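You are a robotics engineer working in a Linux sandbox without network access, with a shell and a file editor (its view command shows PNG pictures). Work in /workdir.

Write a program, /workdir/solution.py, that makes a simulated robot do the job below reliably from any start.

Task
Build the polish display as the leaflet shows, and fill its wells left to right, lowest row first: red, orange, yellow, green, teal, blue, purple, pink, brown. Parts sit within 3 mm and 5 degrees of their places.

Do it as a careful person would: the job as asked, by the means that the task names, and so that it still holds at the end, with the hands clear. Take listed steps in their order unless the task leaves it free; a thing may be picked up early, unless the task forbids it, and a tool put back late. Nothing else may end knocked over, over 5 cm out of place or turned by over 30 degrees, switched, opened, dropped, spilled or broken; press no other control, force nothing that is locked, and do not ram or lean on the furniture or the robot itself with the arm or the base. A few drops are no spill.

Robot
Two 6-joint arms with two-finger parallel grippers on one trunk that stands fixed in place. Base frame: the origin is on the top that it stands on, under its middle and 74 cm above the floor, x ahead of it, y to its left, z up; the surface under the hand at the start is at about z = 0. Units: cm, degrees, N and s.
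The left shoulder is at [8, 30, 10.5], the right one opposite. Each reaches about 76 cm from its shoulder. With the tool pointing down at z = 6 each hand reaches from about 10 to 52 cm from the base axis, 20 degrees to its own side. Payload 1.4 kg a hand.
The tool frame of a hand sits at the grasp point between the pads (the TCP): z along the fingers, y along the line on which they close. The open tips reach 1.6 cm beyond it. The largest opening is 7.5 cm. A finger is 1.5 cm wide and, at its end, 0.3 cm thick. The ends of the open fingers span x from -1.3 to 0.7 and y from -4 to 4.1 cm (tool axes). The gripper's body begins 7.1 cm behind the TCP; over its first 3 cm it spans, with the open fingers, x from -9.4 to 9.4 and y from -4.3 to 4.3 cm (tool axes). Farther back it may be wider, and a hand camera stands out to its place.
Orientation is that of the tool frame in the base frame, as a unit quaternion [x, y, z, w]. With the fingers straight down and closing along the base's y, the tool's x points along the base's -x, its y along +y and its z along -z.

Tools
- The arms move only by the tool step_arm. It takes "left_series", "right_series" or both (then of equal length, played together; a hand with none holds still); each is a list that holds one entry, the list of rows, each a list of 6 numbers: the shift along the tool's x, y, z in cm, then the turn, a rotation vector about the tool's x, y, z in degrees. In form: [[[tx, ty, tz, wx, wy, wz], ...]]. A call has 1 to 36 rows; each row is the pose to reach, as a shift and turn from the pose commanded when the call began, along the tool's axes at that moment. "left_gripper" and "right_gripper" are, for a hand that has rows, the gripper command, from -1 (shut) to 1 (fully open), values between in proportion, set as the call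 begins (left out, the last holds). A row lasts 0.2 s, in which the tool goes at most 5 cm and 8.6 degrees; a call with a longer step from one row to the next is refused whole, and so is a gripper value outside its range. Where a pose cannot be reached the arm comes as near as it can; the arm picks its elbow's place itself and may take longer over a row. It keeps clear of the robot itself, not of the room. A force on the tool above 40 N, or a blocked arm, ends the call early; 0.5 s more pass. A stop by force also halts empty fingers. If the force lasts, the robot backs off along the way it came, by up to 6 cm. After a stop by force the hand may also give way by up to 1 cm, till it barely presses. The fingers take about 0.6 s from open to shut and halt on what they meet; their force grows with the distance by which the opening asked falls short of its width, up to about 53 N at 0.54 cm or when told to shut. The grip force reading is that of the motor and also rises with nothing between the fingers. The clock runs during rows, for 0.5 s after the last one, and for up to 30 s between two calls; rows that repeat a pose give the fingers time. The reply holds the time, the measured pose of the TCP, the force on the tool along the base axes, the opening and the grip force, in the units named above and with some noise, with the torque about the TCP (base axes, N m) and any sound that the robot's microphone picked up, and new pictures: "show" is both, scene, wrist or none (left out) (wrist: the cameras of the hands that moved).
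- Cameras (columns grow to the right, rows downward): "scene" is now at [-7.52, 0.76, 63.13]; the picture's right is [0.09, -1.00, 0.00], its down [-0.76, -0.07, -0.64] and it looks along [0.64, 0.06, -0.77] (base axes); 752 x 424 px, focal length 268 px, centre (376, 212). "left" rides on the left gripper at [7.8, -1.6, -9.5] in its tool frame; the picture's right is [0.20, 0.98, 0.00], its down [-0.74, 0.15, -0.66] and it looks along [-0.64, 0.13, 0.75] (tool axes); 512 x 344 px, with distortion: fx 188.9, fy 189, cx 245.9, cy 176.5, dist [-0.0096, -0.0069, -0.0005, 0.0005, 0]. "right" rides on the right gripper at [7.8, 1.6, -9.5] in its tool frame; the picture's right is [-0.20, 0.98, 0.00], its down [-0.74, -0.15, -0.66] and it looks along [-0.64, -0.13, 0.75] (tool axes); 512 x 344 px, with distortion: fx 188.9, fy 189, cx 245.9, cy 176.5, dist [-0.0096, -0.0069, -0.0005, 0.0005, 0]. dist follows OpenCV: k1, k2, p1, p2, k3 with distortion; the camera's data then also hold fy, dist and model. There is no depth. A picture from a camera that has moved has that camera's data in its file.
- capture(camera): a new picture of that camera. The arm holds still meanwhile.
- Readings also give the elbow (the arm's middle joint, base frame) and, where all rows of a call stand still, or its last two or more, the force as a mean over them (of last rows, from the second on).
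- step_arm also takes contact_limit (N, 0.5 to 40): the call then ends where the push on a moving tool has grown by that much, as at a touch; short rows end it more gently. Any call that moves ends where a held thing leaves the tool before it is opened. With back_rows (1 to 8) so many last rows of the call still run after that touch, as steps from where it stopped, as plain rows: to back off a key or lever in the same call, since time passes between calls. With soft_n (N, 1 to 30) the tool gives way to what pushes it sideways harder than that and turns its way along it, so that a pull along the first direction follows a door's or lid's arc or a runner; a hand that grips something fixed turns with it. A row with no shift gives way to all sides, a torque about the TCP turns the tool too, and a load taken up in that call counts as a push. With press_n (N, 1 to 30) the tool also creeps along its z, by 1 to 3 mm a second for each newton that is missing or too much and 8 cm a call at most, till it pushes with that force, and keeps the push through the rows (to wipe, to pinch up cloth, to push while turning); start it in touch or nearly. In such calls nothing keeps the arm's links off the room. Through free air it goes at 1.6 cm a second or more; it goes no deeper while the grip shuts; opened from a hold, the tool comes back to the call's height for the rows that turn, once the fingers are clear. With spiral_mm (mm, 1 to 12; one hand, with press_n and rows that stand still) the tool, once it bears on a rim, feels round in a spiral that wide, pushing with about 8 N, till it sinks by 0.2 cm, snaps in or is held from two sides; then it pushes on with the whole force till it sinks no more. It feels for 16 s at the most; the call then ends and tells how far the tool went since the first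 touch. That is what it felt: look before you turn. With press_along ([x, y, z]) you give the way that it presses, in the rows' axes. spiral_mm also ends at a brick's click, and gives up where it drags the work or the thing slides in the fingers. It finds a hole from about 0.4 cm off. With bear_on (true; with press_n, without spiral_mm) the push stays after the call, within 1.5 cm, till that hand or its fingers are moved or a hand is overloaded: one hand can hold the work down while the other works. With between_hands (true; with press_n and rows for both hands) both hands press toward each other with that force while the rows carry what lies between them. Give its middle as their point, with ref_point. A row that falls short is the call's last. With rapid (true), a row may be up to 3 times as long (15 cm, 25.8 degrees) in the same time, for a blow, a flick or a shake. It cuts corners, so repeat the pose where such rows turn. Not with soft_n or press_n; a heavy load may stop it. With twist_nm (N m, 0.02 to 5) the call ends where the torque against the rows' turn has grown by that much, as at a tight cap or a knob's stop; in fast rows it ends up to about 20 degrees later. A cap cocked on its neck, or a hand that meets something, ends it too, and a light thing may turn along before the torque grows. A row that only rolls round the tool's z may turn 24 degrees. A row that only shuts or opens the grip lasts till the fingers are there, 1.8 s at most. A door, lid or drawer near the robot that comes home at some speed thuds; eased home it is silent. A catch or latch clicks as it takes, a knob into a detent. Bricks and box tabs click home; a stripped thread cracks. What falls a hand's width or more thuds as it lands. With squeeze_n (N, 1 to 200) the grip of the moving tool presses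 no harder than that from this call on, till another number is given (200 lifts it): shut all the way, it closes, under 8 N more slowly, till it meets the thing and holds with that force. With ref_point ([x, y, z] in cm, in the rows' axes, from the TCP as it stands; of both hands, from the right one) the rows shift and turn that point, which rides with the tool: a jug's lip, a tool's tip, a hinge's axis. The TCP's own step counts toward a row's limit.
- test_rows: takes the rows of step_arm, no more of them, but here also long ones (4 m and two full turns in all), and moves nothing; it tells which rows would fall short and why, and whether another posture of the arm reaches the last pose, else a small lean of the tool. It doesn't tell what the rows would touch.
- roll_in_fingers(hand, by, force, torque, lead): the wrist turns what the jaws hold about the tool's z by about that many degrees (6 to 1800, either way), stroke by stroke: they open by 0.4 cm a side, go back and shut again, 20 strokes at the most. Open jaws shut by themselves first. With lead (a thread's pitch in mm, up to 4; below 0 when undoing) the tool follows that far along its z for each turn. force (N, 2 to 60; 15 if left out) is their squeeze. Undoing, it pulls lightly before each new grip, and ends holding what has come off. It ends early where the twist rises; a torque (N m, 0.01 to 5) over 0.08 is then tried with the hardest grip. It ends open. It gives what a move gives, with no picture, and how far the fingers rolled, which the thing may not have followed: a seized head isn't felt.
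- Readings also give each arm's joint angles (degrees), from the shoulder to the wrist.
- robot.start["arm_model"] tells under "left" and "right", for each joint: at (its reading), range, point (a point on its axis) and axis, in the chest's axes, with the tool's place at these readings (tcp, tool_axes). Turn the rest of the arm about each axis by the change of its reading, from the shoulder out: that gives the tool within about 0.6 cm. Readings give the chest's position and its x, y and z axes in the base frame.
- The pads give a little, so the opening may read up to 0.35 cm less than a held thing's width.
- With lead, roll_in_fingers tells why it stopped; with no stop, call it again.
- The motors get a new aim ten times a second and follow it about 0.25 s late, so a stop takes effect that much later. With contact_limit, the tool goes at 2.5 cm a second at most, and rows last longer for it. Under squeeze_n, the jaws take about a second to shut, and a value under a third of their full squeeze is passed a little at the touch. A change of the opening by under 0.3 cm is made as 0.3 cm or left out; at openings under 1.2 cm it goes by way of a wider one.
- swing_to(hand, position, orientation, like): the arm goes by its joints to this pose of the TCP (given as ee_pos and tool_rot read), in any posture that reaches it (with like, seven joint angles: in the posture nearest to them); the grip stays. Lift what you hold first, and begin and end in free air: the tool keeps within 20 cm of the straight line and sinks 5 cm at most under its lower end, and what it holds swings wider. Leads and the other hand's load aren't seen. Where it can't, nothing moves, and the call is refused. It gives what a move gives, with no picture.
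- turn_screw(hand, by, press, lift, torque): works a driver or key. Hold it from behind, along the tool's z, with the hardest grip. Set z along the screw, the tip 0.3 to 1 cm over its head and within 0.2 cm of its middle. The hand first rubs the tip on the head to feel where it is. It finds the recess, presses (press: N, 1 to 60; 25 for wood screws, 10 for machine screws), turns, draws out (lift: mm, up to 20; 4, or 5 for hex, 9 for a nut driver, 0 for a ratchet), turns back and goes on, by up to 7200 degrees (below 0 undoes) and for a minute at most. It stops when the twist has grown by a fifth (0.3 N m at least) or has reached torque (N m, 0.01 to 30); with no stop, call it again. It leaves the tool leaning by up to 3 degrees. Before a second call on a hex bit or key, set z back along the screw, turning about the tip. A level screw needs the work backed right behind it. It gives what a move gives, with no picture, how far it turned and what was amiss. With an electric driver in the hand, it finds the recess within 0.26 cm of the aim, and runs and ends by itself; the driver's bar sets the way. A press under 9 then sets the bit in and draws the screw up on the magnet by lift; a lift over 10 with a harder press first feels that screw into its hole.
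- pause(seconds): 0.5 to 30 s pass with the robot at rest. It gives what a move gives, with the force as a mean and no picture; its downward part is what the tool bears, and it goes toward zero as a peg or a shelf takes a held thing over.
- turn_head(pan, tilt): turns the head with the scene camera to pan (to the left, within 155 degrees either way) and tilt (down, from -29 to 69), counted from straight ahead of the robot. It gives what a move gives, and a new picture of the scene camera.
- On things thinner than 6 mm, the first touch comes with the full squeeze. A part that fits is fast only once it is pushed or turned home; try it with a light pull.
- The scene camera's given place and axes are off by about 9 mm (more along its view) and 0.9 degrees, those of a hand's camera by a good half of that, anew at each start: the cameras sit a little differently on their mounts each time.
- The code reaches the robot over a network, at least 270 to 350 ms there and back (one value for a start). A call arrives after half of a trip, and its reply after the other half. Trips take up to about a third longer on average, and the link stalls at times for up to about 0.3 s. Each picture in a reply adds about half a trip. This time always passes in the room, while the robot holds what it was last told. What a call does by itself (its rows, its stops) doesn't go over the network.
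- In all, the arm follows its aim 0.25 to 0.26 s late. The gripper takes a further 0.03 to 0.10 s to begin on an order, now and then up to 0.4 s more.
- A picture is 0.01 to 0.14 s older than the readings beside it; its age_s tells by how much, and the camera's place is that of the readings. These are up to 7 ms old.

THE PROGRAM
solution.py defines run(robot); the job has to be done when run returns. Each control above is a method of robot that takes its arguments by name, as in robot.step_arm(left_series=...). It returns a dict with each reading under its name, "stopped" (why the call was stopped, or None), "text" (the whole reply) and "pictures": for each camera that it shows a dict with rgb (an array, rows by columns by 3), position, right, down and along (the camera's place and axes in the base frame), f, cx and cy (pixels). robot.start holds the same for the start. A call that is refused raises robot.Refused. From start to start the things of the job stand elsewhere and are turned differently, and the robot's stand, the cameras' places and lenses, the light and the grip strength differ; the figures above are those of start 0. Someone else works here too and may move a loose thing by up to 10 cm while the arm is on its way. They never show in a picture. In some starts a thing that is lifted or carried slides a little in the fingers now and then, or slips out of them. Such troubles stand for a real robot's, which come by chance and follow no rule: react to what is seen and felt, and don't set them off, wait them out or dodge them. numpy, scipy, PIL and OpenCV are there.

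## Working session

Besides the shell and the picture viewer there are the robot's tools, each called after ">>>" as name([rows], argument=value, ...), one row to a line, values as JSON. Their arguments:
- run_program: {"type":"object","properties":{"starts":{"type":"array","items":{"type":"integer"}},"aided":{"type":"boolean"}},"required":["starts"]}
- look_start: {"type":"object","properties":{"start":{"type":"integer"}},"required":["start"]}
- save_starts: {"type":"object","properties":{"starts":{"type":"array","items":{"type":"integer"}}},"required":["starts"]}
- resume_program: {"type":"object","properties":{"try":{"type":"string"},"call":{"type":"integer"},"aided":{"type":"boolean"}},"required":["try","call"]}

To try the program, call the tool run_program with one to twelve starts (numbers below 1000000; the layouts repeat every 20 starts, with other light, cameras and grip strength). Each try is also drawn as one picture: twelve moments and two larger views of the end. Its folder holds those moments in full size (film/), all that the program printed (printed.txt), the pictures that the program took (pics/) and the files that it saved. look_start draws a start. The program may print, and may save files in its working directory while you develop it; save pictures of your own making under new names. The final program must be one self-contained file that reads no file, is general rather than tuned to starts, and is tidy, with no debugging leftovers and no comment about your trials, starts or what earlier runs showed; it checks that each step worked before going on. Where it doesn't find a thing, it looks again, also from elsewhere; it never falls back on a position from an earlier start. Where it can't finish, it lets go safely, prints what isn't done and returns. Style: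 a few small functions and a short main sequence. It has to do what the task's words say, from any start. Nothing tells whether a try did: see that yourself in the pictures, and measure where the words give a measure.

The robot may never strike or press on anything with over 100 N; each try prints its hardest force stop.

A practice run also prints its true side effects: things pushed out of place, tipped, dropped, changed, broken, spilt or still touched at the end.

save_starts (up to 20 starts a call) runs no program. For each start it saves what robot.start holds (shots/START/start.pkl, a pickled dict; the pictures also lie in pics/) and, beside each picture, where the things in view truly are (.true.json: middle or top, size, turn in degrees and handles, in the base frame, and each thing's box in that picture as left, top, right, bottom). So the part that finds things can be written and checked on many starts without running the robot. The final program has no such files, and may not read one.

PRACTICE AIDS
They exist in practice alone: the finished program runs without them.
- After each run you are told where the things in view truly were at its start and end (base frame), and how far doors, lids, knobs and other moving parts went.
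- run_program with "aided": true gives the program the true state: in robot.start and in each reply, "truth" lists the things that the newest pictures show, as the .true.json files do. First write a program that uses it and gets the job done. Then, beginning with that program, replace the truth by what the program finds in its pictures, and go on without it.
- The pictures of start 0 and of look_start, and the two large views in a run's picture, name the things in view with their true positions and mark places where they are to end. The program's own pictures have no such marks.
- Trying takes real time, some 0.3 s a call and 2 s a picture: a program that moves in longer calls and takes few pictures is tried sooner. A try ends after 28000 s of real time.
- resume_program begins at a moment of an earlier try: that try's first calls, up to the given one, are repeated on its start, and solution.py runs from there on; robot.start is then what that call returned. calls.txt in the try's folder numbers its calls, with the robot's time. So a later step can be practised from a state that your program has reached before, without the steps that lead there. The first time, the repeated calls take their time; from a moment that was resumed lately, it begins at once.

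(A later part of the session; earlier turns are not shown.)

```bash
cd /workdir; cat dev/src/30_vision.py dev/src/40_world.py
```

```text
# ---------------------------------------------------------------- pictures

COLOURS = 'red', 'orange', 'yellow', 'green', 'teal', 'blue', 'purple', 'pink', 'brown'
# The hues, saturations and values between which a colour fades in and, where four are given, out again.
STRONG, LIT = (.3, .65), (15, 50)
TONES = {'red': ((-14, -4, 13, 23), (.5, .85), (45, 85)), 'orange': ((13, 23, 28, 35), (.5, .85), (75, 125)),
         'yellow': ((44, 48.5, 55, 70), (.45, .8), (70, 130)), 'green': ((50, 100, 130, 150), STRONG, LIT),
         'teal': ((155, 175, 192, 210), STRONG, LIT), 'blue': ((200, 218, 236, 262), STRONG, LIT),
         'purple': ((245, 268, 290, 330), STRONG, LIT), 'pink': ((-45, -30, -16, 22), (.1, .33), (70, 165)),
         'brown': ((11, 21, 29, 38), STRONG, (15, 40, 80, 115)), 'gold': ((37, 43, 48, 54), (.4, .8), (30, 80)),
         'rose': ((-40, -26, -6, 24), (.15, .4), LIT)}


def ramp(value, middle, width):
    return np.clip((value - middle) / width + .5, 0, 1)


def sample(image, pixels):
    """The image's values at an array of pixels; outside it, those at its border."""
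    flat = pixels.reshape(-1, 2).astype(np.float32)
    rows = np.resize(flat, (len(flat) // 1024 + 1, 1024, 2))
    values = cv2.remap(image, rows, None, cv2.INTER_LINEAR, borderMode=cv2.BORDER_REPLICATE).reshape(-1, *image.shape[2:])
    return values[:len(flat)].reshape(pixels.shape[:-1] + image.shape[2:])


class Picture:
    def __init__(self, data, camera, robot):
        self.camera, self.solids = camera, robot @ camera.pose()
        self.focal, self.centre = np.array([data['f'], data.get('fy', data['f'])]), np.array([data['cx'], data['cy']])
        self.distortion = np.array(data.get('dist', np.zeros(5)), float)
        rgb = data['rgb'].astype(np.float32)
        self.size = np.array(rgb.shape[1::-1])
        plain = rgb[(rgb.min(2) > .72 * rgb.max(2)) & (rgb.min(2) > 60)]
        cast = np.median(plain / plain.mean(1, keepdims=True), 0) if len(plain) > 500 else 1
        self.rgb = (rgb / cast * 200 / np.percentile(rgb.mean(2), 97)).astype(np.float32)
        self.glare = .93 * 255 * 200 / np.percentile(rgb.mean(2), 97)
        self.hsv = cv2.cvtColor(self.rgb, cv2.COLOR_RGB2HSV)

    def robot(self):
        """The solids of the arms as they stood for this picture."""
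        return self.solids @ inv(self.camera.pose())

    def project(self, points):
        """The pixels of points in the camera's frame."""
        x, y = np.moveaxis(points[..., :2] / np.maximum(points[..., 2:], .5), -1, 0)
        k1, k2, p1, p2, k3 = self.distortion
        r = np.minimum(x * x + y * y, 3.5)
        scale = 1 + r * (k1 + r * (k2 + r * k3))
        bent = x * scale + 2 * p1 * x * y + p2 * (r + 2 * x * x), y * scale + p1 * (r + 2 * y * y) + 2 * p2 * x * y
        return np.stack(bent, -1) * self.focal + self.centre

    def rays(self, pixels):
        flat = cv2.undistortPoints(((pixels - self.centre) / self.focal).reshape(-1, 1, 2), np.eye(3), self.distortion)
        return np.c_[flat[:, 0], np.ones(len(flat))]

    def contains(self, points, border=3):
        pixels = self.project(points)
        return (pixels > border).all(-1) & (pixels < self.size - 1 - border).all(-1) & (points[..., 2] > 2)

    @lru_cache(100)
    def tone(self, name):
        """How much each pixel has of a tone, from 0 to about 1."""
        if name == 'white':
            return self.rgb.min(2) / 160
        if name == 'black':
            return 1 - self.rgb[..., 1] / 130
        hue, saturation, value = np.moveaxis(self.hsv, 2, 0)
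        first = TONES[name][0][0]
        amount = np.prod([np.interp(channel, knots, (0, 1, 1, 0)[:len(knots)])
                          for channel, knots in zip(((hue - first) % 360 + first, saturation, value), TONES[name])], axis=0)
        # Glossy faces mirror their surroundings and lose their hue, but most stay more vivid than those.
        vivid = ramp(saturation, .65, .6) * ramp(value, 45, 40) * (name not in ('pink', 'rose'))
        amount = amount + .4 * (1 - amount) * vivid
        if name == 'gold':
            amount = np.maximum(amount, ramp(self.rgb[..., 1], self.glare, 30))
        return amount.astype(np.float32)

    @lru_cache(30)
    def slopes(self, name, blur):
        """The gradient of a tone, or with no name of the colours, scaled so that a step of 1 gives about 1."""
        image = cv2.GaussianBlur(self.tone(name) if name else self.rgb / 200, (0, 0), blur)
        return [cv2.Sobel(image, -1, *d) * np.float32(np.hypot(blur, .8) * .31) for d in ((1, 0), (0, 1))]

    def slope(self, name, blur, pixels, normals):
        du, dv = (sample(image, pixels) for image in self.slopes(name, blur))
        return du * normals[..., 0] + dv * normals[..., 1] if name else du * normals[..., :1] + dv * normals[..., 1:]


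def bottle_colour(pictures, T):
    """The colour that pictures show in a bottle at a pose."""
    cores = [picture.project(apply(inv(picture.camera.pose()) @ T, BOTTLE_CORE)) for picture in pictures]
    return max(COLOURS, key=lambda colour: sum(sample(picture.tone(colour), core).sum() for picture, core in zip(pictures, cores)))


def hidden(eye, points, solids):
    """Which points lie in or behind convex solids, given by their planes."""
    at_eye = solids[..., :3] @ eye + solids[..., 3]
    rate = (solids[..., :3] @ (points - eye).T).astype(np.float32)
    with np.errstate(divide='ignore', invalid='ignore'):
        crossing = -at_eye[..., None].astype(np.float32) / rate
    enter = np.where(rate < 0, crossing, 0).max(1)
    leave = np.where(rate >= 0, crossing, 1).min(1)
    return ((np.maximum(enter, 0) < np.minimum(leave, 1))).any(0)


def grown(solids, margin):
    return solids - (0, 0, 0, margin)


def seen_edges(shape, eye):
    """The edge points of a shape that show from the eye: place, direction, way toward more of the tone, tone index,
    and how surely they show. A glossy face seen at a grazing angle may or may not keep its tone, so both its edges count."""
    e = shape.edges
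    place, along, face1, face2, radius, is_rim = e[:, :3], e[:, 3:6], e[:, 6:9], e[:, 9:12], e[:, 12:13], e[:, 14] > 0
    view = unit(eye - place)
    facing = np.array([(face * view).sum(1) for face in (face1, face2)])
    (least, most), mirrors, unclear = np.sort(facing, 0), .12 * (e[:, 15] > 0), .4 * (e[:, 15] > 0)
    out = unit(np.cross(along, view))
    out *= np.sign((out * (face1 + face2)).sum(1))[:, None]
    out[is_rim] = face2[is_rim]
    place = place + radius * out
    shows = np.where(is_rim, facing[0] > .15, (least < 0) & (most > mirrors) | (least < unclear) & (most > unclear))
    shows &= np.abs((along * view).sum(1)) < .97
    shows[shows] = ~hidden(eye, place[shows] + .03 * out[shows], grown(shape.planes, -.05 - .2 * (shape is BOTTLE)))
    return np.c_[place, along, -out, e[:, 13], np.where(is_rim | (least < mirrors) & (most > unclear), 1, .3)][shows]


SWELL = .04


class EdgeFit:
    """Fits the pose of a shape before a camera to one picture, from a guess and its covariance."""

    def __init__(self, picture, edges, tones, guess, covariance):
        self.picture, self.tones, self.guess, self.covariance = picture, tones, guess, covariance
        pixels = picture.project(apply(guess, edges[:, :3]))
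        self.edges = edges[np.unique(np.c_[pixels // 2.5, edges[:, 6:9].round()], axis=0, return_index=True)[1]]

    def lay(self, step):
        """The edges' pixels, their normals and the pixels' derivatives by a further step."""
        T, project, places = self.guess @ to_pose(step), self.picture.project, self.edges[:, :3]
        points = apply(T, places)
        pixels = project(points)
        by_shift = np.stack([(project(points + .01 * d) - pixels) * 100 for d in T[:3, :3].T], -1)
        along, inward = (np.einsum('nij,nj->ni', by_shift, self.edges[:, k:k + 3]) for k in (3, 6))
        normals = unit(along[:, ::-1] * (1, -1))
        normals *= np.sign((normals * inward).sum(1))[:, None]
        return pixels, normals, np.concatenate([by_shift, np.cross(places[:, None], by_shift)], -1)

    def tone_slope(self, blur, pixels, normals):
        slope = np.zeros(pixels.shape[:-1], np.float32)
        for index, tone in enumerate(self.tones):
            these = self.edges[:, 9] == index
            if these.any():
                slope[these] = self.picture.slope(tone, blur, pixels[these], normals[these, None])
        return slope

    def offsets(self, pixels, normals, reach):
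        """How far along each normal the picture's edge lies, and how clear it is (0 to 1)."""
        d = np.arange(-reach - 1, reach + 1.1, .5)
        line = pixels[:, None] + d[:, None] * normals[:, None]
        slope = self.tone_slope(.7, line, normals)
        strength = slope if self.tones[0] in ('white', 'black') else norm(self.picture.slope(None, .7, line, normals[:, None]), axis=-1)
        before, peak, after = strength[:, :-4], strength[:, 2:-2], strength[:, 4:]
        is_peak = (peak >= strength[:, 1:-3]) & (peak > strength[:, 3:-1])
        clear = np.minimum(slope[:, 2:-2], peak * 2) * is_peak
        pick = np.arange(len(pixels)), (clear * np.exp(-.5 * (d[2:-2] / reach) ** 2)).argmax(1)
        fine = .5 * (before - after)[pick] / np.minimum((before - 2 * peak + after)[pick], -1e-6)
        return d[2:-2][pick[1]] + np.clip(fine, -.5, .5), ramp(clear[pick], .11, .14)

    def settle(self, step):
        """From a first step: the share of the edges found, and the fit's information matrix and vector."""
        prior, trust = inv(self.covariance + np.eye(6) * 1e-12), self.edges[:, 10] ** 2
        # Blur and gloss make a thing look a little larger or smaller than it is.
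        swell = np.hypot(.25, SWELL * self.picture.focal[0] / norm(apply(self.guess, self.edges[:, :3].mean(0))))
        for reach in (3.5, 2.5, 2, 1.5):
            pixels, normals, derivative = self.lay(step)
            offset, clear = self.offsets(pixels, normals, reach)
            rows = np.einsum('ni,nij->nj', normals, derivative)
            target, common = offset + rows @ step, 0
            for _ in range(3):
                weight = clear * trust / (1 + ((target - rows @ step - common) / (.4 * reach)) ** 2) ** 2 / .6 ** 2
                total, pull = weight.sum() + 8 / swell ** 2, weight @ rows
                information = rows.T @ (rows * weight[:, None]) - np.outer(pull, pull) / total
                vector = rows.T @ (weight * target) - pull * (weight @ target) / total
                step = np.linalg.solve(information + prior, vector)
                common = weight @ (target - rows @ step) / total
        found = (clear > .2) & (np.abs(target - rows @ step - common) < 1)
        share = found.sum() / np.maximum(found, self.edges[:, 10]).sum() - .3 * step @ prior @ step / len(found)
        # Neighbouring points err alike, so many of them tell little more than a few dozen.
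        worth = 1 / (1 + len(found) / 40)
        return share, information * worth, vector * worth

    def best(self):
        return max((self.settle(step) for step in likely_steps([self], self.covariance)), key=lambda fit: fit[0])


def likely_steps(fits, covariance):
    """The few steps of a frame that best suit all its fits, found by drawing from its covariance and closing in."""
    root = np.linalg.cholesky(covariance + np.eye(6) * 1e-12)
    layouts = [(fit, pixels, normals, derivative @ root) for fit in fits for pixels, normals, derivative in [fit.lay(np.zeros(6))]]
    doubt = max(np.sqrt((moves ** 2).sum((1, 2)).mean()) for *_, moves in layouts)
    if doubt < 1.2:
        return [np.zeros(6)]
    draws = RANDOM.normal(size=(int(min(2500, 150 * doubt)), 6)) * 1.2
    for blur in (3, 2, 1.2)[int(doubt < 5):]:
        clear = sum(np.tanh(5 * fit.tone_slope(blur, pixels[:, None] + np.swapaxes(moves @ draws.T, 1, 2), normals)).sum(0)
                    for fit, pixels, normals, moves in layouts)
        best = draws[np.argsort(.3 * (draws ** 2).sum(1) - clear)[:25]]
        draws = np.vstack([best, best[RANDOM.integers(25, size=500)] + RANDOM.normal(size=(500, 6)) * min(.5, .8 * blur / doubt)])
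    return [root @ draw for draw in best[[0, 2, 8]]]


# ---------------------------------------------------------------- the estimate of where everything is

NOWHERE = shift(z=-500)


class Filter:
    """One Kalman filter over the errors of all frames."""

    def __init__(self):
        self.covariance, self.blocks = np.zeros((0, 0)), []

    def add(self, owner, deviations):
        n, m = len(self.covariance), len(deviations)
        self.covariance = np.pad(self.covariance, (0, m))
        self.covariance[n:, n:] = np.diag(deviations ** 2)
        self.blocks.append((owner, slice(n, n + m)))
        return slice(n, n + m)

    def truncate(self, count):
        """Forgets all but the first blocks."""
        del self.blocks[count:]
        size = self.blocks[-1][1].stop
        self.covariance = self.covariance[:size, :size]

    def save(self):
        return self.covariance.copy(), [dict(vars(owner)) for owner, _ in self.blocks]

    def restore(self, saved):
        self.covariance = saved[0].copy()
        for (owner, _), state in zip(self.blocks, saved[1]):
            vars(owner).update(state)

    def fade(self, block, keep, deviations):
        """Keeps a share of what is known about a block and adds new doubt."""
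        keep = np.ones(len(deviations)) * keep
        self.covariance[block] *= keep[:, None]
        self.covariance[:, block] *= keep
        self.covariance[block, block] += np.diag(deviations ** 2)

    def relation(self, frame, base):
        """The pose of a frame in a base, its derivative by the errors, and its covariance."""
        T = frame.pose()
        derivative = adjoint(inv(T)) @ (frame.twists() - base.twists())
        return inv(base.pose()) @ T, derivative, derivative @ self.covariance @ derivative.T

    def correct(self, derivative, information, vector):
        cross = self.covariance @ derivative.T
        gain = cross @ inv(np.eye(6) + information @ derivative @ cross)
        self.covariance -= gain @ information @ cross.T
        self.covariance = (self.covariance + self.covariance.T) / 2
        for owner, block in self.blocks:
            owner.nudge((gain @ vector)[block])

    def tie(self, frame, base, wanted, covariance):
        """Takes it as measured that a frame has the wanted pose in a base."""
        T, derivative, _ = self.relation(frame, base)
        information = inv(covariance)
        self.correct(derivative, information, information @ to_step(inv(T) @ wanted))


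class Known:
    """A frame whose pose in the robot's base frame is not in doubt."""

    def __init__(self, filter):
        self.filter, self.place = filter, np.eye(4)

    def pose(self):
        return self.place

    def twists(self):
        return np.zeros((6, len(self.filter.covariance)))


class Frame:
    """An uncertain pose that rides on a parent."""

    def __init__(self, parent, local, deviations):
        self.filter, self.parent, self.local = parent.filter, parent, local
        self.block = self.filter.add(self, deviations)

    def pose(self):
        return self.parent.pose() @ self.local

    def twists(self):
        twists = self.parent.twists()
        twists[:, self.block] += adjoint(self.pose())
        return twists

    def nudge(self, step):
        self.local = self.local @ to_pose(step)

    def doubt(self, deviations, axes=None):
        """The covariance of deviations along the axes of another pose."""
        lever = np.eye(6) if axes is None else adjoint(inv(self.pose()) @ axes)
        return lever @ np.diag(deviations ** 2) @ lever.T

    def loosen(self, deviations, axes=None):
        self.filter.covariance[self.block, self.block] += self.doubt(deviations, axes)

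    def reset(self, parent, local, deviations):
        self.parent, self.local = parent, local
        self.filter.fade(self.block, 0, deviations)

    def attach(self, parent):
        """Lets the frame ride on another parent from where it is."""
        self.local, derivative, _ = self.filter.relation(self, parent)
        self.parent, covariance = parent, self.filter.covariance
        covariance[self.block] = derivative @ covariance
        covariance[:, self.block] = covariance @ derivative.T


class Thing(Frame):
    """A part. It lies on the ground, rides on the arm that holds it, or sits on its seat on the foot.
    One that is lost stays an obstacle at the place where it was last seen."""

    def __init__(self, ground, name, kind, tones):
        super().__init__(ground, NOWHERE, spread(0, 0))
        self.name, self.kind, self.shape, self.tones = name, kind, kind.shape, tones
        self.found, self.seat, self.misses, self.tumbled, self.hint = False, None, 0, False, None

    def solids(self):
        return self.shape.planes @ inv(self.pose())

    def middle(self):
        return apply(self.pose(), self.shape.middle)

    def lowest(self):
        return apply(self.pose(), self.shape.balls[:, :3])[:, 2].min()


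class Hand:
    """The true pose of a tool: its reading, with each joint off by an offset, a sag under weight and some play."""
    OFFSET = np.array([.7, .7, .9, 2., 2.2, 2.5])
    SAG = np.array([0, .03, .15, .2, .55, 1.])
    PLAY = np.array([.09, .05, .07, .1, .12, .18])
    MASSES = ((1, (0, 0, 13), 1.2), (2, (13, 0, 0), 1.), (3, (2, 0, -4), .4), (4, (0, 0, 0), .4), (6, (-3, 0, -9), .8))

    def __init__(self, ground, side):
        self.filter, self.side = ground.filter, side
        self.stand = Frame(ground, shift(6, side * SHOULDER_Y), spread(.15, .2))
        self.errors = np.r_[np.zeros(6), self.SAG, np.zeros(6)]
        self.block = self.filter.add(self, np.r_[self.OFFSET, self.SAG * .6, self.PLAY])
        self.joints = None

    def take(self, reading):
        """Takes a new reading of the tool's pose; the play is drawn anew in the joints that have moved."""
        joints = solve_joints(reading, self.side)
        if self.joints is not None:
            self.shake(np.exp(-np.abs(joints - self.joints) / 2.5))
        self.reading, self.joints, self.mix = reading, joints, self.mixing(joints)

    def shake(self, keep, size=1):
        """Keeps a share of the play in each joint and draws the rest anew, in a multiple of its usual size."""
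        keep = np.r_[np.ones(12), keep]
        self.errors = self.errors * keep
        self.filter.fade(self.block, keep, np.r_[np.zeros(12), self.PLAY * size] * np.sqrt(1 - keep ** 2))

    def mixing(self, joints):
        """The matrix that turns the errors into degrees at each joint."""
        frames, torques = chain(joints, self.side), np.zeros(6)
        for link, point, mass in self.MASSES:
            place = apply(frames[link], point)
            for j in range(min(link + 1, 6)):
                (x, y, _), axis = place - frames[j][:3, 3], frames[j][:3, :3] @ AXES[j]
                torques[j] += .098 * mass * (x * axis[1] - y * axis[0])
        return np.hstack([np.eye(6), np.diag(torques), np.eye(6)])

    def misplacement(self):
        return self.stand.pose() @ shift(-6, -self.side * SHOULDER_Y)

    def true_joints(self):
        return self.joints + self.mix @ self.errors

    def frames(self, joints=None):
        """The frames of the links and the tool, as they are or at other true joint angles."""
        return self.misplacement() @ np.array(chain(self.true_joints() if joints is None else joints, self.side))

    def pose(self):
        return self.frames()[6]

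    def twists(self):
        frames = self.frames()[:6]
        axes = np.einsum('nij,nj->ni', frames[:, :3, :3], AXES)
        twists = self.stand.twists()
        twists[:, self.block] = np.c_[np.cross(frames[:, :3, 3], axes), axes].T @ self.mix * DEG
        return twists

    def nudge(self, step):
        self.errors = self.errors + step

    def solve(self, tools):
        """The true joint angles of true poses of the tool."""
        return solve_joints(inv(self.misplacement()) @ tools, self.side)

    def joint_room(self, joints):
        """Degrees left to the nearest joint limit, or to where the wrist comes over the shoulder and the arm would flip."""
        joints = joints - self.errors[:6]
        upper, fore, hand = np.moveaxis(np.cumsum(joints[..., 1:4], -1), -1, 0) * DEG
        out = UPPER_ARM * np.sin(upper) + FOREARM * np.cos(fore) - WRIST * np.sin(hand)
        return np.minimum(np.minimum(joints - JOINT_LOW, JOINT_HIGH - joints).min(-1), 3 * (out - 4))

    def readings_at(self, joints):
        """The poses that the motors read at a series of true joint angles."""
        return chain(np.array([q - self.mixing(q) @ self.errors for q in joints]), self.side)[6]
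```

```bash
cd /workdir; cat dev/src/50_robot.py dev/src/60_plan.py
```

```text
# ---------------------------------------------------------------- the robot and what it sees

UNCHARTED = {PANELS: box((24, 60), (-70, 80), (0, 21)), BOTTLES: box((17, 60), (-70, 80), (0, 6))}  # where unfound ones may stand
SEEN = .45  # the share of a thing's edges that must be found
# The sudden moves that a thing may make: in the fingers, and on the table for the foot and for a loose thing.
SLIDES = spread((.3, .15, .3), (1, 3, 1)), spread((.9, .03, .9), (.5, 10, .5))
PUSHES = {False: [spread((.7, .7, .02), (0, 0, 2.5))], True: [spread(.5, (2, 2, 4)), spread((1.8, 1.8, .1), (0, 0, 10))]}


def moved_edges(edges, T):
    return np.c_[apply(T, edges[:, :3]), edges[:, 3:6] @ T[:3, :3].T, edges[:, 6:9] @ T[:3, :3].T, edges[:, 9:]]


class Trouble(Exception):
    """A step that didn't work."""


class Arm(Hand):
    def __init__(self, world, name, side):
        super().__init__(world.ground, side)
        self.world, self.name, self.held, self.grip = world, name, None, None
        self.mount = Frame(self, CAMERA_MOUNT[side], spread(.38, .4))
        self.camera = Frame(self.mount, np.eye(4), spread(0, 0))
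        self.read(world.robot.start)
        self.command, self.free_moves, self.pressing, self.aligned = self.reading, 1, False, False

    def read(self, reply):
        self.take(pose(Rotation.from_quat(reply[self.name + '_tool_rot']).as_matrix(), reply[self.name + '_ee_pos']))
        self.opening = reply[self.name + '_width']
        if self.held and self.opening < self.grip['width'] - .55:
            thing = self.release()
            self.world.lose(thing)
            thing.hint[2] = 2
            thing.reset(self.world.ground, NOWHERE, spread(0, 0))

    def bodies(self, frames, opening):
        return hand_bodies(frames[6], opening, self.side) + [(body, frames[k]) for k, body in LINK_BODIES.items()]

    def solids(self, joints=None, opening=None):
        return np.vstack([body.planes @ inv(T) for body, T in self.bodies(self.frames(joints), opening or self.opening)])

    def blinds(self, joints, margin):
        """The solids of the arm that can get in its own camera's way."""
        return grown(np.delete(self.solids(joints), CAMERA_SOLIDS, 0), margin)

    def hold(self, thing, grip):
        """Notes that the pads have shut on a thing."""
        thing.attach(self)
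        self.held, self.grip = thing, grip.copy()
        self.align(spread((.05, .4, .05), (4, .7, 4) if grip['flat'] else 2.5))

    def align(self, deviations):
        """Notes that the held thing may have moved by so much, but lies midway between the pads and lined up with them."""
        self.held.loosen(deviations, self.pose())
        self.filter.tie(self, self.held, self.grip['pose'], np.diag(spread((9, .05, 9), (.5, 90, .5) if self.grip['flat'] else 90) ** 2))

    def release(self):
        thing, self.held = self.held, None
        if thing.parent is self:
            thing.attach(self.world.ground)
        return thing

    def step(self, readings, pressing, options):
        """One call of step_arm through poses as the motors read them; tells whether it got through."""
        rows, held = [(to_step(inv(self.command) @ T) / spread(1, 1)).tolist() for T in readings], self.held
        reply = self.world.take(self.world.robot.step_arm(**{self.name + '_series': [rows]}, **options))
        through = not reply['stopped'] and apart(readings[-1], self.reading)[0] < 1.5
        if pressing or self.pressing:
            # An arm that presses on something bends by more than its motors tell.
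            self.shake(np.zeros(6), 4 if pressing else 1)
        moved, self.command, self.pressing = readings[-1] is not self.command, readings[-1], pressing
        if not through:
            self.command, self.free_moves = self.reading, 0
        elif moved and not pressing:
            # The tool comes to rest a little off its command, and differently each time.
            self.free_moves += 1
            miss = to_step(inv(self.command) @ self.reading)
            self.command = self.command @ to_pose(miss * max(.2, 1 / self.free_moves, 1 - .2 / max(norm(miss[:3]), .2)))
        if held and not self.held:
            raise Trouble(f'the {held.name} slipped out of the fingers')
        return through

    def play(self, joints, pressing=False, **options):
        """Takes the arm through true joint angles; tells whether it got through."""
        keys = [self.command, *self.readings_at(joints)]
        readings = [T for pair in zip(keys, keys[1:]) for T in between(*pair, 4.5, 8)]
        return all(self.step(readings[first:first + 36], pressing, options) for first in range(0, len(readings), 36))

    def follow(self, tools, **options):
        """Takes the tool through true poses."""
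        return self.play(self.solve(np.array(tools)), **options)

    def move(self, tool, **options):
        """Takes the tool straight to a true pose."""
        return self.follow(between(self.pose(), tool), **options)

    def gripper(self, opening):
        return {self.name + '_gripper': float(np.clip(2 * opening / FULL_OPENING - 1, -1, 1))}

    def set_opening(self, opening):
        self.step([self.command] * 2, self.pressing, self.gripper(opening))


class World:
    def __init__(self, robot):
        self.robot, self.filter, self.things, self.surveying, self.stale = robot, Filter(), [], False, True
        self.ground, self.neck = Known(self.filter), Known(self.filter)
        self.furniture = [planes(corners(POLE))]
        self.head = Frame(self.neck, np.eye(4), spread((.5, .5, .8), .6))
        self.left, self.right = self.arms = Arm(self, 'left', 1), Arm(self, 'right', -1)
        self.take(robot.start)

    def add(self, name, kind, *tones):
        self.things.append(Thing(self.ground, name, kind, tones))
        return self.things[-1]

    def found(self):
        return [thing for thing in self.things if thing.found]

    def lose(self, thing):
        thing.found, thing.tumbled, thing.hint, self.stale = False, True, thing.middle(), True

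    def take(self, reply):
        """Takes in the readings and pictures of a reply."""
        self.pictures = {}
        for arm in self.arms:
            if arm.name + '_ee_pos' in reply:
                arm.read(reply)
        for arm in self.arms:
            if arm.name in reply['pictures']:
                arm.camera.reset(arm.mount, np.eye(4), spread(.02, .07))
                solids = np.vstack([arm.blinds(None, .1), grown(self.other(arm).solids(), .4)])
                self.pictures[arm] = arm.lens = Picture(reply['pictures'][arm.name], arm.camera, solids)
        if 'scene' in reply['pictures']:
            data = reply['pictures']['scene']
            self.neck.place = pose(Rotation.from_matrix(np.c_[data['right'], data['down'], data['along']]).as_matrix(), data['position'])
            self.pictures[self.head] = Picture(data, self.head, grown(np.vstack([arm.solids() for arm in self.arms]), 1))
        return reply

    def other(self, arm):
        return self.right if arm is self.left else self.left

    def solids(self, without=(), floor=TRAY_TOP):
        """The table, the furniture and the things that no hand holds."""
        skip = (*without, *(arm.held for arm in self.arms))
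        table = planes(corners(box(400, 400, (-30, floor))))
        walls = [planes(corners(wall) + self.foot.middle()) for wall in WALLS if self.foot.found]
        unfound = {thing.kind for thing in self.things if not thing.found and self.surveying and self.foot.found}
        zones = [planes(corners(zone)) for kind, zone in UNCHARTED.items() if kind in unfound]
        return np.vstack([[table] + walls + zones + self.furniture] + [thing.solids() for thing in self.things if thing not in skip])

    def fit(self, picture, frame, edges, tones, least=SEEN):
        """Finds edges that ride on a frame in the picture and corrects the estimate; gives the share found."""
        if len(edges) < 15:
            return 0
        guess, derivative, covariance = self.filter.relation(frame, picture.camera)
        share, information, vector = EdgeFit(picture, edges, tones, guess, covariance).best()
        if share > least:
            # However many edges there are, shading leaves a bias of some tenths of a pixel, and more where many are missing.
            middle = edges[:, :3].mean(0)
            bias = norm(apply(guess, middle)) * (.2 + 2.5 * max(0, .8 - share)) / picture.focal[0]
            lever = adjoint(shift(*middle))
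            floor = lever @ np.diag(spread(bias, bias / norm(edges[:, :3].std(0)) / DEG) ** 2) @ lever.T
            soften = inv(np.eye(6) + information @ floor)
            self.filter.correct(derivative, soften @ information, soften @ vector)
        return share

    def edges_in_view(self, picture, thing):
        T, camera = thing.pose(), picture.camera.pose()
        edges = seen_edges(thing.shape, apply(inv(T), camera[:3, 3]))
        edges = edges[picture.contains(apply(inv(camera) @ T, edges[:, :3]))]
        others = [grown(other.solids(), .1 if other.parent is self.ground else -.05) for other in self.found() if other is not thing]
        return edges[~hidden(camera[:3, 3], apply(T, edges[:, :3]), np.vstack(others + [picture.robot()]))] if len(edges) else edges

    def views(self, things):
        """Each thing's edges in each of the newest pictures, those that show most clearly first."""
        views = [(picture, thing, self.edges_in_view(picture, thing)) for picture in self.pictures.values() for thing in things]
        return sorted((view for view in views if len(view[2]) >= 15), key=lambda view: -len(view[2]) * (.2 if view[1] is self.foot else 1))

    def match(self, things):
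        """Fits things to the newest pictures; gives the share of their edges that were found, and how many should show."""
        views = self.views(things)
        count = sum(len(edges) for _, _, edges in views)
        return sum(self.fit(picture, thing, edges, thing.tones) * len(edges) for picture, thing, edges in views) / (count + 8), count

    def clashes(self, thing):
        """Whether a thing is taken to be where another of its kind is: a found one, or a missing bottle by its colour."""
        points, pictures = apply(thing.pose(), thing.shape.balls[:, :3]), [view[0] for view in self.views([thing])]
        shown = thing.kind is BOTTLES and pictures and bottle_colour(pictures, thing.pose())
        return any((distances(points, other.solids()).min(0) < .3).mean() > .2 if other.found else other.tones[0] == shown
                   for other in self.things if other.kind is thing.kind and other is not thing)

    def track(self, thing, riders=(), good=.7):
        """Like match(), for a thing that may have been pushed aside, with what rides on it, or have slid in the fingers."""
        before = self.filter.save()
        (share, count), best = self.match([thing, *riders]), self.filter.save()
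        needed = max(share + .1, .4 + .6 * share, .5)
        axes, jumps = (thing.parent.pose(), SLIDES) if thing.parent in self.arms else (shift(*thing.middle()), PUSHES[thing.kind.loose])
        for jump in jumps:
            self.filter.restore(before)
            if share >= good or count < 30:
                break
            fits = [EdgeFit(picture, moved_edges(edges, inv(thing.pose()) @ part.pose()), part.tones, inv(picture.camera.pose()) @ thing.pose(), None)
                    for picture, part, edges in self.views([thing, *riders])]
            for step in likely_steps(fits, thing.doubt(jump, axes))[:2] if fits else ():
                self.filter.restore(before)
                thing.loosen(np.minimum(jump, spread(.3, 3)), axes)
                thing.nudge(step)
                moved = self.match([thing, *riders])
                if moved[0] > needed and not self.clashes(thing):
                    (share, count), best, needed = moved, self.filter.save(), moved[0]
        self.filter.restore(best)
        return share, count

    def observe(self, target=None, good=.7):
        """Fits the display, a target and its neighbours to the newest pictures, or with no target all things."""
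        if self.foot.found:
            self.track(self.foot, [part for part in self.display()[1:] if part is not target], .55)
        for thing in self.found():
            is_near = not target or target.parent is self.ground and norm(thing.middle() - target.middle()) < 15
            if is_near and thing.kind.loose and thing.seat is None and thing is not target:
                share, count = self.track(thing, good=.5)
                if share < .2 and count > 60 and thing.parent is self.ground:
                    self.lose(thing)
        return target and self.track(target, good=good)

    def look(self, arms, target=None, good=.7):
        """Takes pictures with the hands' cameras, once the arms have come to rest, and observes."""
        self.take(self.robot.step_arm(**{arm.name + '_series': [[[0.] * 6] * 2] for arm in arms}, show='wrist'))
        return self.observe(target, good)

    def display(self):
        """The foot and the parts on it, but for the bottles."""
        return [self.foot] + [thing for thing in self.things if thing.seat is not None and thing.kind is not BOTTLES]

    def calibrate(self, arm):
        """Finds how the hand's camera sits, from the open fingers in its newest picture."""
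        return self.fit(self.pictures[arm], arm, finger_edges(arm.opening), ('black',), .8)


# ---------------------------------------------------------------- planning

REST = {side: np.array([20. * side, -25, -15, -35, 0, 0]) for side in (1, -1)}


def distances(points, solids):
    """How far points lie outside solids, at least; solids are (..., 6, 4) and points (..., n, 3)."""
    return (points @ np.swapaxes(solids[..., :3], -1, -2) + solids[..., None, :, 3]).max(-1)


def clearance(bodies, solids, enough=3.):
    """For bodies, each with an array of poses, the room left to the solids at each pose."""
    room = np.full(len(bodies[0][1]), float(enough))
    for body, poses in bodies:
        points, radii = body.balls[:, :3], body.balls[:, 3]
        middle = points.mean(0)
        rough = distances(poses[:, :3] @ np.r_[middle, 1], solids) - (norm(points - middle, axis=1) + radii).max()
        solid, at = np.nonzero(rough < np.minimum(room, enough))
        for i in range(0, len(at), 500):
            near = (solids[solid[i:i + 500]] @ poses[at[i:i + 500]]).astype(np.float32)
            fine = (near @ np.c_[points, np.ones(len(points))].T.astype(np.float32)).max(1) - radii
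            np.minimum.at(room, at[i:i + 500], fine.min(1))
    return room


def room_at(arm, joints, solids, opening, load=None, enough=3.):
    """The room that an arm has at a series of joint angles, to solids and to itself; load is a shape and its pose in the hand."""
    frames = arm.frames(joints)
    bodies = arm.bodies(frames, opening) + ([(load[0], frames[6] @ load[1])] if load else [])
    # The upper arm's place is surer and its shape is generous, so it needs less room.
    room = np.minimum(clearance(bodies[:4] + bodies[6:], solids, enough), 3 * clearance(bodies[5:6], solids, enough / 3))
    for k, link in OWN_LINKS.items():
        ends = [(body, inv(frames[k]) @ T) for body, T in bodies[:4] + bodies[7:]]
        room = np.min([room, clearance(ends[:2], link, enough), clearance(ends[2:], link, enough) + .9], axis=0)
    return room


def surroundings(arm, floor=TRAY_TOP):
    """All that an arm must keep clear of as things stand."""
    other = arm.world.other(arm)
    return np.vstack([arm.world.solids(floor=floor), other.solids()] + ([other.held.solids()] if other.held else []))


def obstacles(arm, without=(), floor=TRAY_TOP):
    """All that an arm must keep clear of once the other has made way."""
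    return np.vstack([arm.world.solids(without, floor), arm.world.other(arm).solids(REST[-arm.side], FULL_OPENING)])


def load_of(arm):
    return arm.held and (arm.held.shape, arm.held.local)


def sweep(arm, start, goal, cm):
    """Joint angles from start to goal, in steps in which no part of the hand goes much farther than cm."""
    tools = arm.frames(np.linspace(start, goal, 7))[6]
    tips = apply(tools, [(0, 0, 8), (9, 0, -10), (-9, 0, -10), (0, 10, 0)])
    return np.linspace(start, goal, int(6 * norm(np.diff(tips, axis=0), axis=-1).max() / cm) + 2)


def find_route(arm, goal, opening, margin):
    """Joint angles between which the arm can go straight, from where it is to the goal; None if none are found."""
    start, solids, load = arm.true_joints(), surroundings(arm), load_of(arm)
    ends = np.array([start, goal])
    end_room, end_places = room_at(arm, ends, solids, opening, load), arm.frames(ends)[6][:, :3, 3]

    def is_free(a, b):
        joints = sweep(arm, a, b, 1.6)
        away = norm(arm.frames(joints)[6][:, None, :3, 3] - end_places, axis=-1)
        need = np.minimum(margin, (end_room - .25 + .12 * away).min(1))
        return arm.joint_room(joints).min() >= min(0, arm.joint_room(start)) and all(
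            (room_at(arm, joints[k::3], solids, opening, load, margin + .1) >= need[k::3]).all() for k in range(min(3, len(joints))))

    def shorten(route):
        last = next(k for k in range(len(route) - 1, 0, -1) if k == 1 or is_free(route[0], route[k]))
        return [route[0]] + (shorten(route[last:]) if last < len(route) - 1 else [route[-1]])

    if end_room[1] < -.2:
        return None
    if is_free(start, goal):
        return [start, goal]
    trees = [[start]], [[goal]]
    for attempt in range(600):
        own, other = trees[attempt % 2], trees[1 - attempt % 2]
        branch = own[RANDOM.integers(len(own))]
        tool = arm.frames(branch[-1])[6]
        if attempt % 6 < 4:
            stride = RANDOM.choice((.2, .5, 1))
            step = RANDOM.normal(size=6) * spread(0, 12) - (0, 0, 2, 0, 0, 0)
            via = arm.solve(shift(*RANDOM.normal((-2, 0, 6), 4) * stride) @ tool @ to_pose(step * stride))
        else:
            via = branch[-1] + RANDOM.uniform(0, .6) * (other[0][0] - branch[-1]) + RANDOM.normal((0, -8, -12, 0, 0, 0), 12)
        if arm.joint_room(via) > 2 and is_free(branch[-1], via):
            own.append(branch + [via])
            for partner in sorted(other, key=lambda b: norm(b[-1] - via))[:2]:
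                if is_free(via, partner[-1]):
                    return shorten((own[-1] + partner[::-1])[::-1 if attempt % 2 else 1])
    return None


def make_way(arm, solids):
    """Sends an idle arm to its rest if it is near solids."""
    if not arm.held and room_at(arm, arm.true_joints()[None], solids, arm.opening, enough=4)[0] < 3.9:
        travel(arm, REST[arm.side])


def try_route(arm, goal, opening=None):
    """Takes the arm through free air to true joint angles; tells whether it got there."""
    widest = max(arm.opening, opening or 0)
    route = next(filter(None, (find_route(arm, goal, widest, margin) for margin in (2.5, 1.2, .6))), [])
    for a, b in zip(route, route[1:]):
        share = np.linspace(0, 1, len(sweep(arm, a, b, 3.)) + int(np.abs(b - a).max() / 10) + 1)[1:, None]
        if not arm.play(a + (b - a) * (share + share * share * (3 - 2 * share)) / 2, **arm.gripper(opening) if opening else {}):
            return False
    return bool(route)


def travel(arm, goal, opening=None):
    """Takes the arm to true joint angles, if need be after sending the other arm to its rest."""
    other = arm.world.other(arm)
    if arm.joint_room(goal) < 0:
        raise Trouble(f'out of reach for the {arm.name} arm')
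    if not (try_route(arm, goal, opening) or (other.held or try_route(other, REST[other.side])) and try_route(arm, goal, opening)):
        raise Trouble(f'no free way for the {arm.name} arm')


def view_doubt(arm, joints, targets, solids, point):
    """How unsure one picture from these joint angles would leave things near a point; targets are shapes with their poses."""
    camera, lens = arm.frames(joints)[6] @ CAMERA_MOUNT[arm.side], arm.lens
    solids = np.vstack([solids, arm.blinds(joints, .6)])
    doubt = 0
    for shape, T in targets:
        edges = seen_edges(shape, apply(inv(T), camera[:3, 3]))[::2]
        edges = edges[lens.contains(apply(inv(camera) @ T, edges[:, :3]), 20)]
        others = [other.planes @ inv(U) for other, U in targets if U is not T]
        edges = edges[~hidden(camera[:3, 3], apply(T, edges[:, :3]), np.vstack([solids] + [grown(o, -.05) for o in others]))]
        _, normals, derivative = EdgeFit(lens, edges, (), inv(camera) @ T, None).lay(np.zeros(6))
        rows = np.einsum('ni,nij->nj', normals, derivative) @ adjoint(shift(*apply(inv(T), point)))
        doubt += np.diag(inv(rows.T @ rows + np.diag(spread(.5, 3) ** -2.))) @ (1, 1, 1, 20, 20, 20)
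    return doubt


def viewpoints(arm, point, near, far, n=4000):
    """Random joint angles at which the hand's camera has a point in the part of its picture that the hand leaves free."""
    way = unit(RANDOM.normal(size=(n, 3)))
    way[:, 2] = -np.abs(way[:, 2])
    right = unit(np.cross(Z, way) + RANDOM.normal(size=(n, 3)) * .4)
    down = unit(np.cross(way, right))
    cameras = shift(*(point - way * RANDOM.uniform(near, far, (n, 1))).T)
    cameras[:, :3, :3] = np.stack([np.cross(down, way), down, way], -1)
    cameras = cameras @ turn(Y, RANDOM.uniform(-25, 25, n)) @ turn(X, RANDOM.uniform(-32, -15, n))
    joints = arm.solve(cameras @ inv(CAMERA_MOUNT[arm.side]))
    return joints[arm.joint_room(joints) > 4]


def find_view(arm, targets, point, solids):
    """The joint angles from which the hand's camera best sees shapes at their poses, near a point; None if there are none."""
    joints = np.vstack([arm.true_joints(), viewpoints(arm, point, 15, 45)])
    blocking = np.vstack([solids] + [shape.planes @ inv(T) for shape, T in targets])
    joints = joints[room_at(arm, joints, blocking, arm.opening, enough=3.) > 2.9][:60]
    return min(joints, default=None, key=lambda q: view_doubt(arm, q, targets, solids, point) * (1 + norm(q - arm.true_joints()) / 300))
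```

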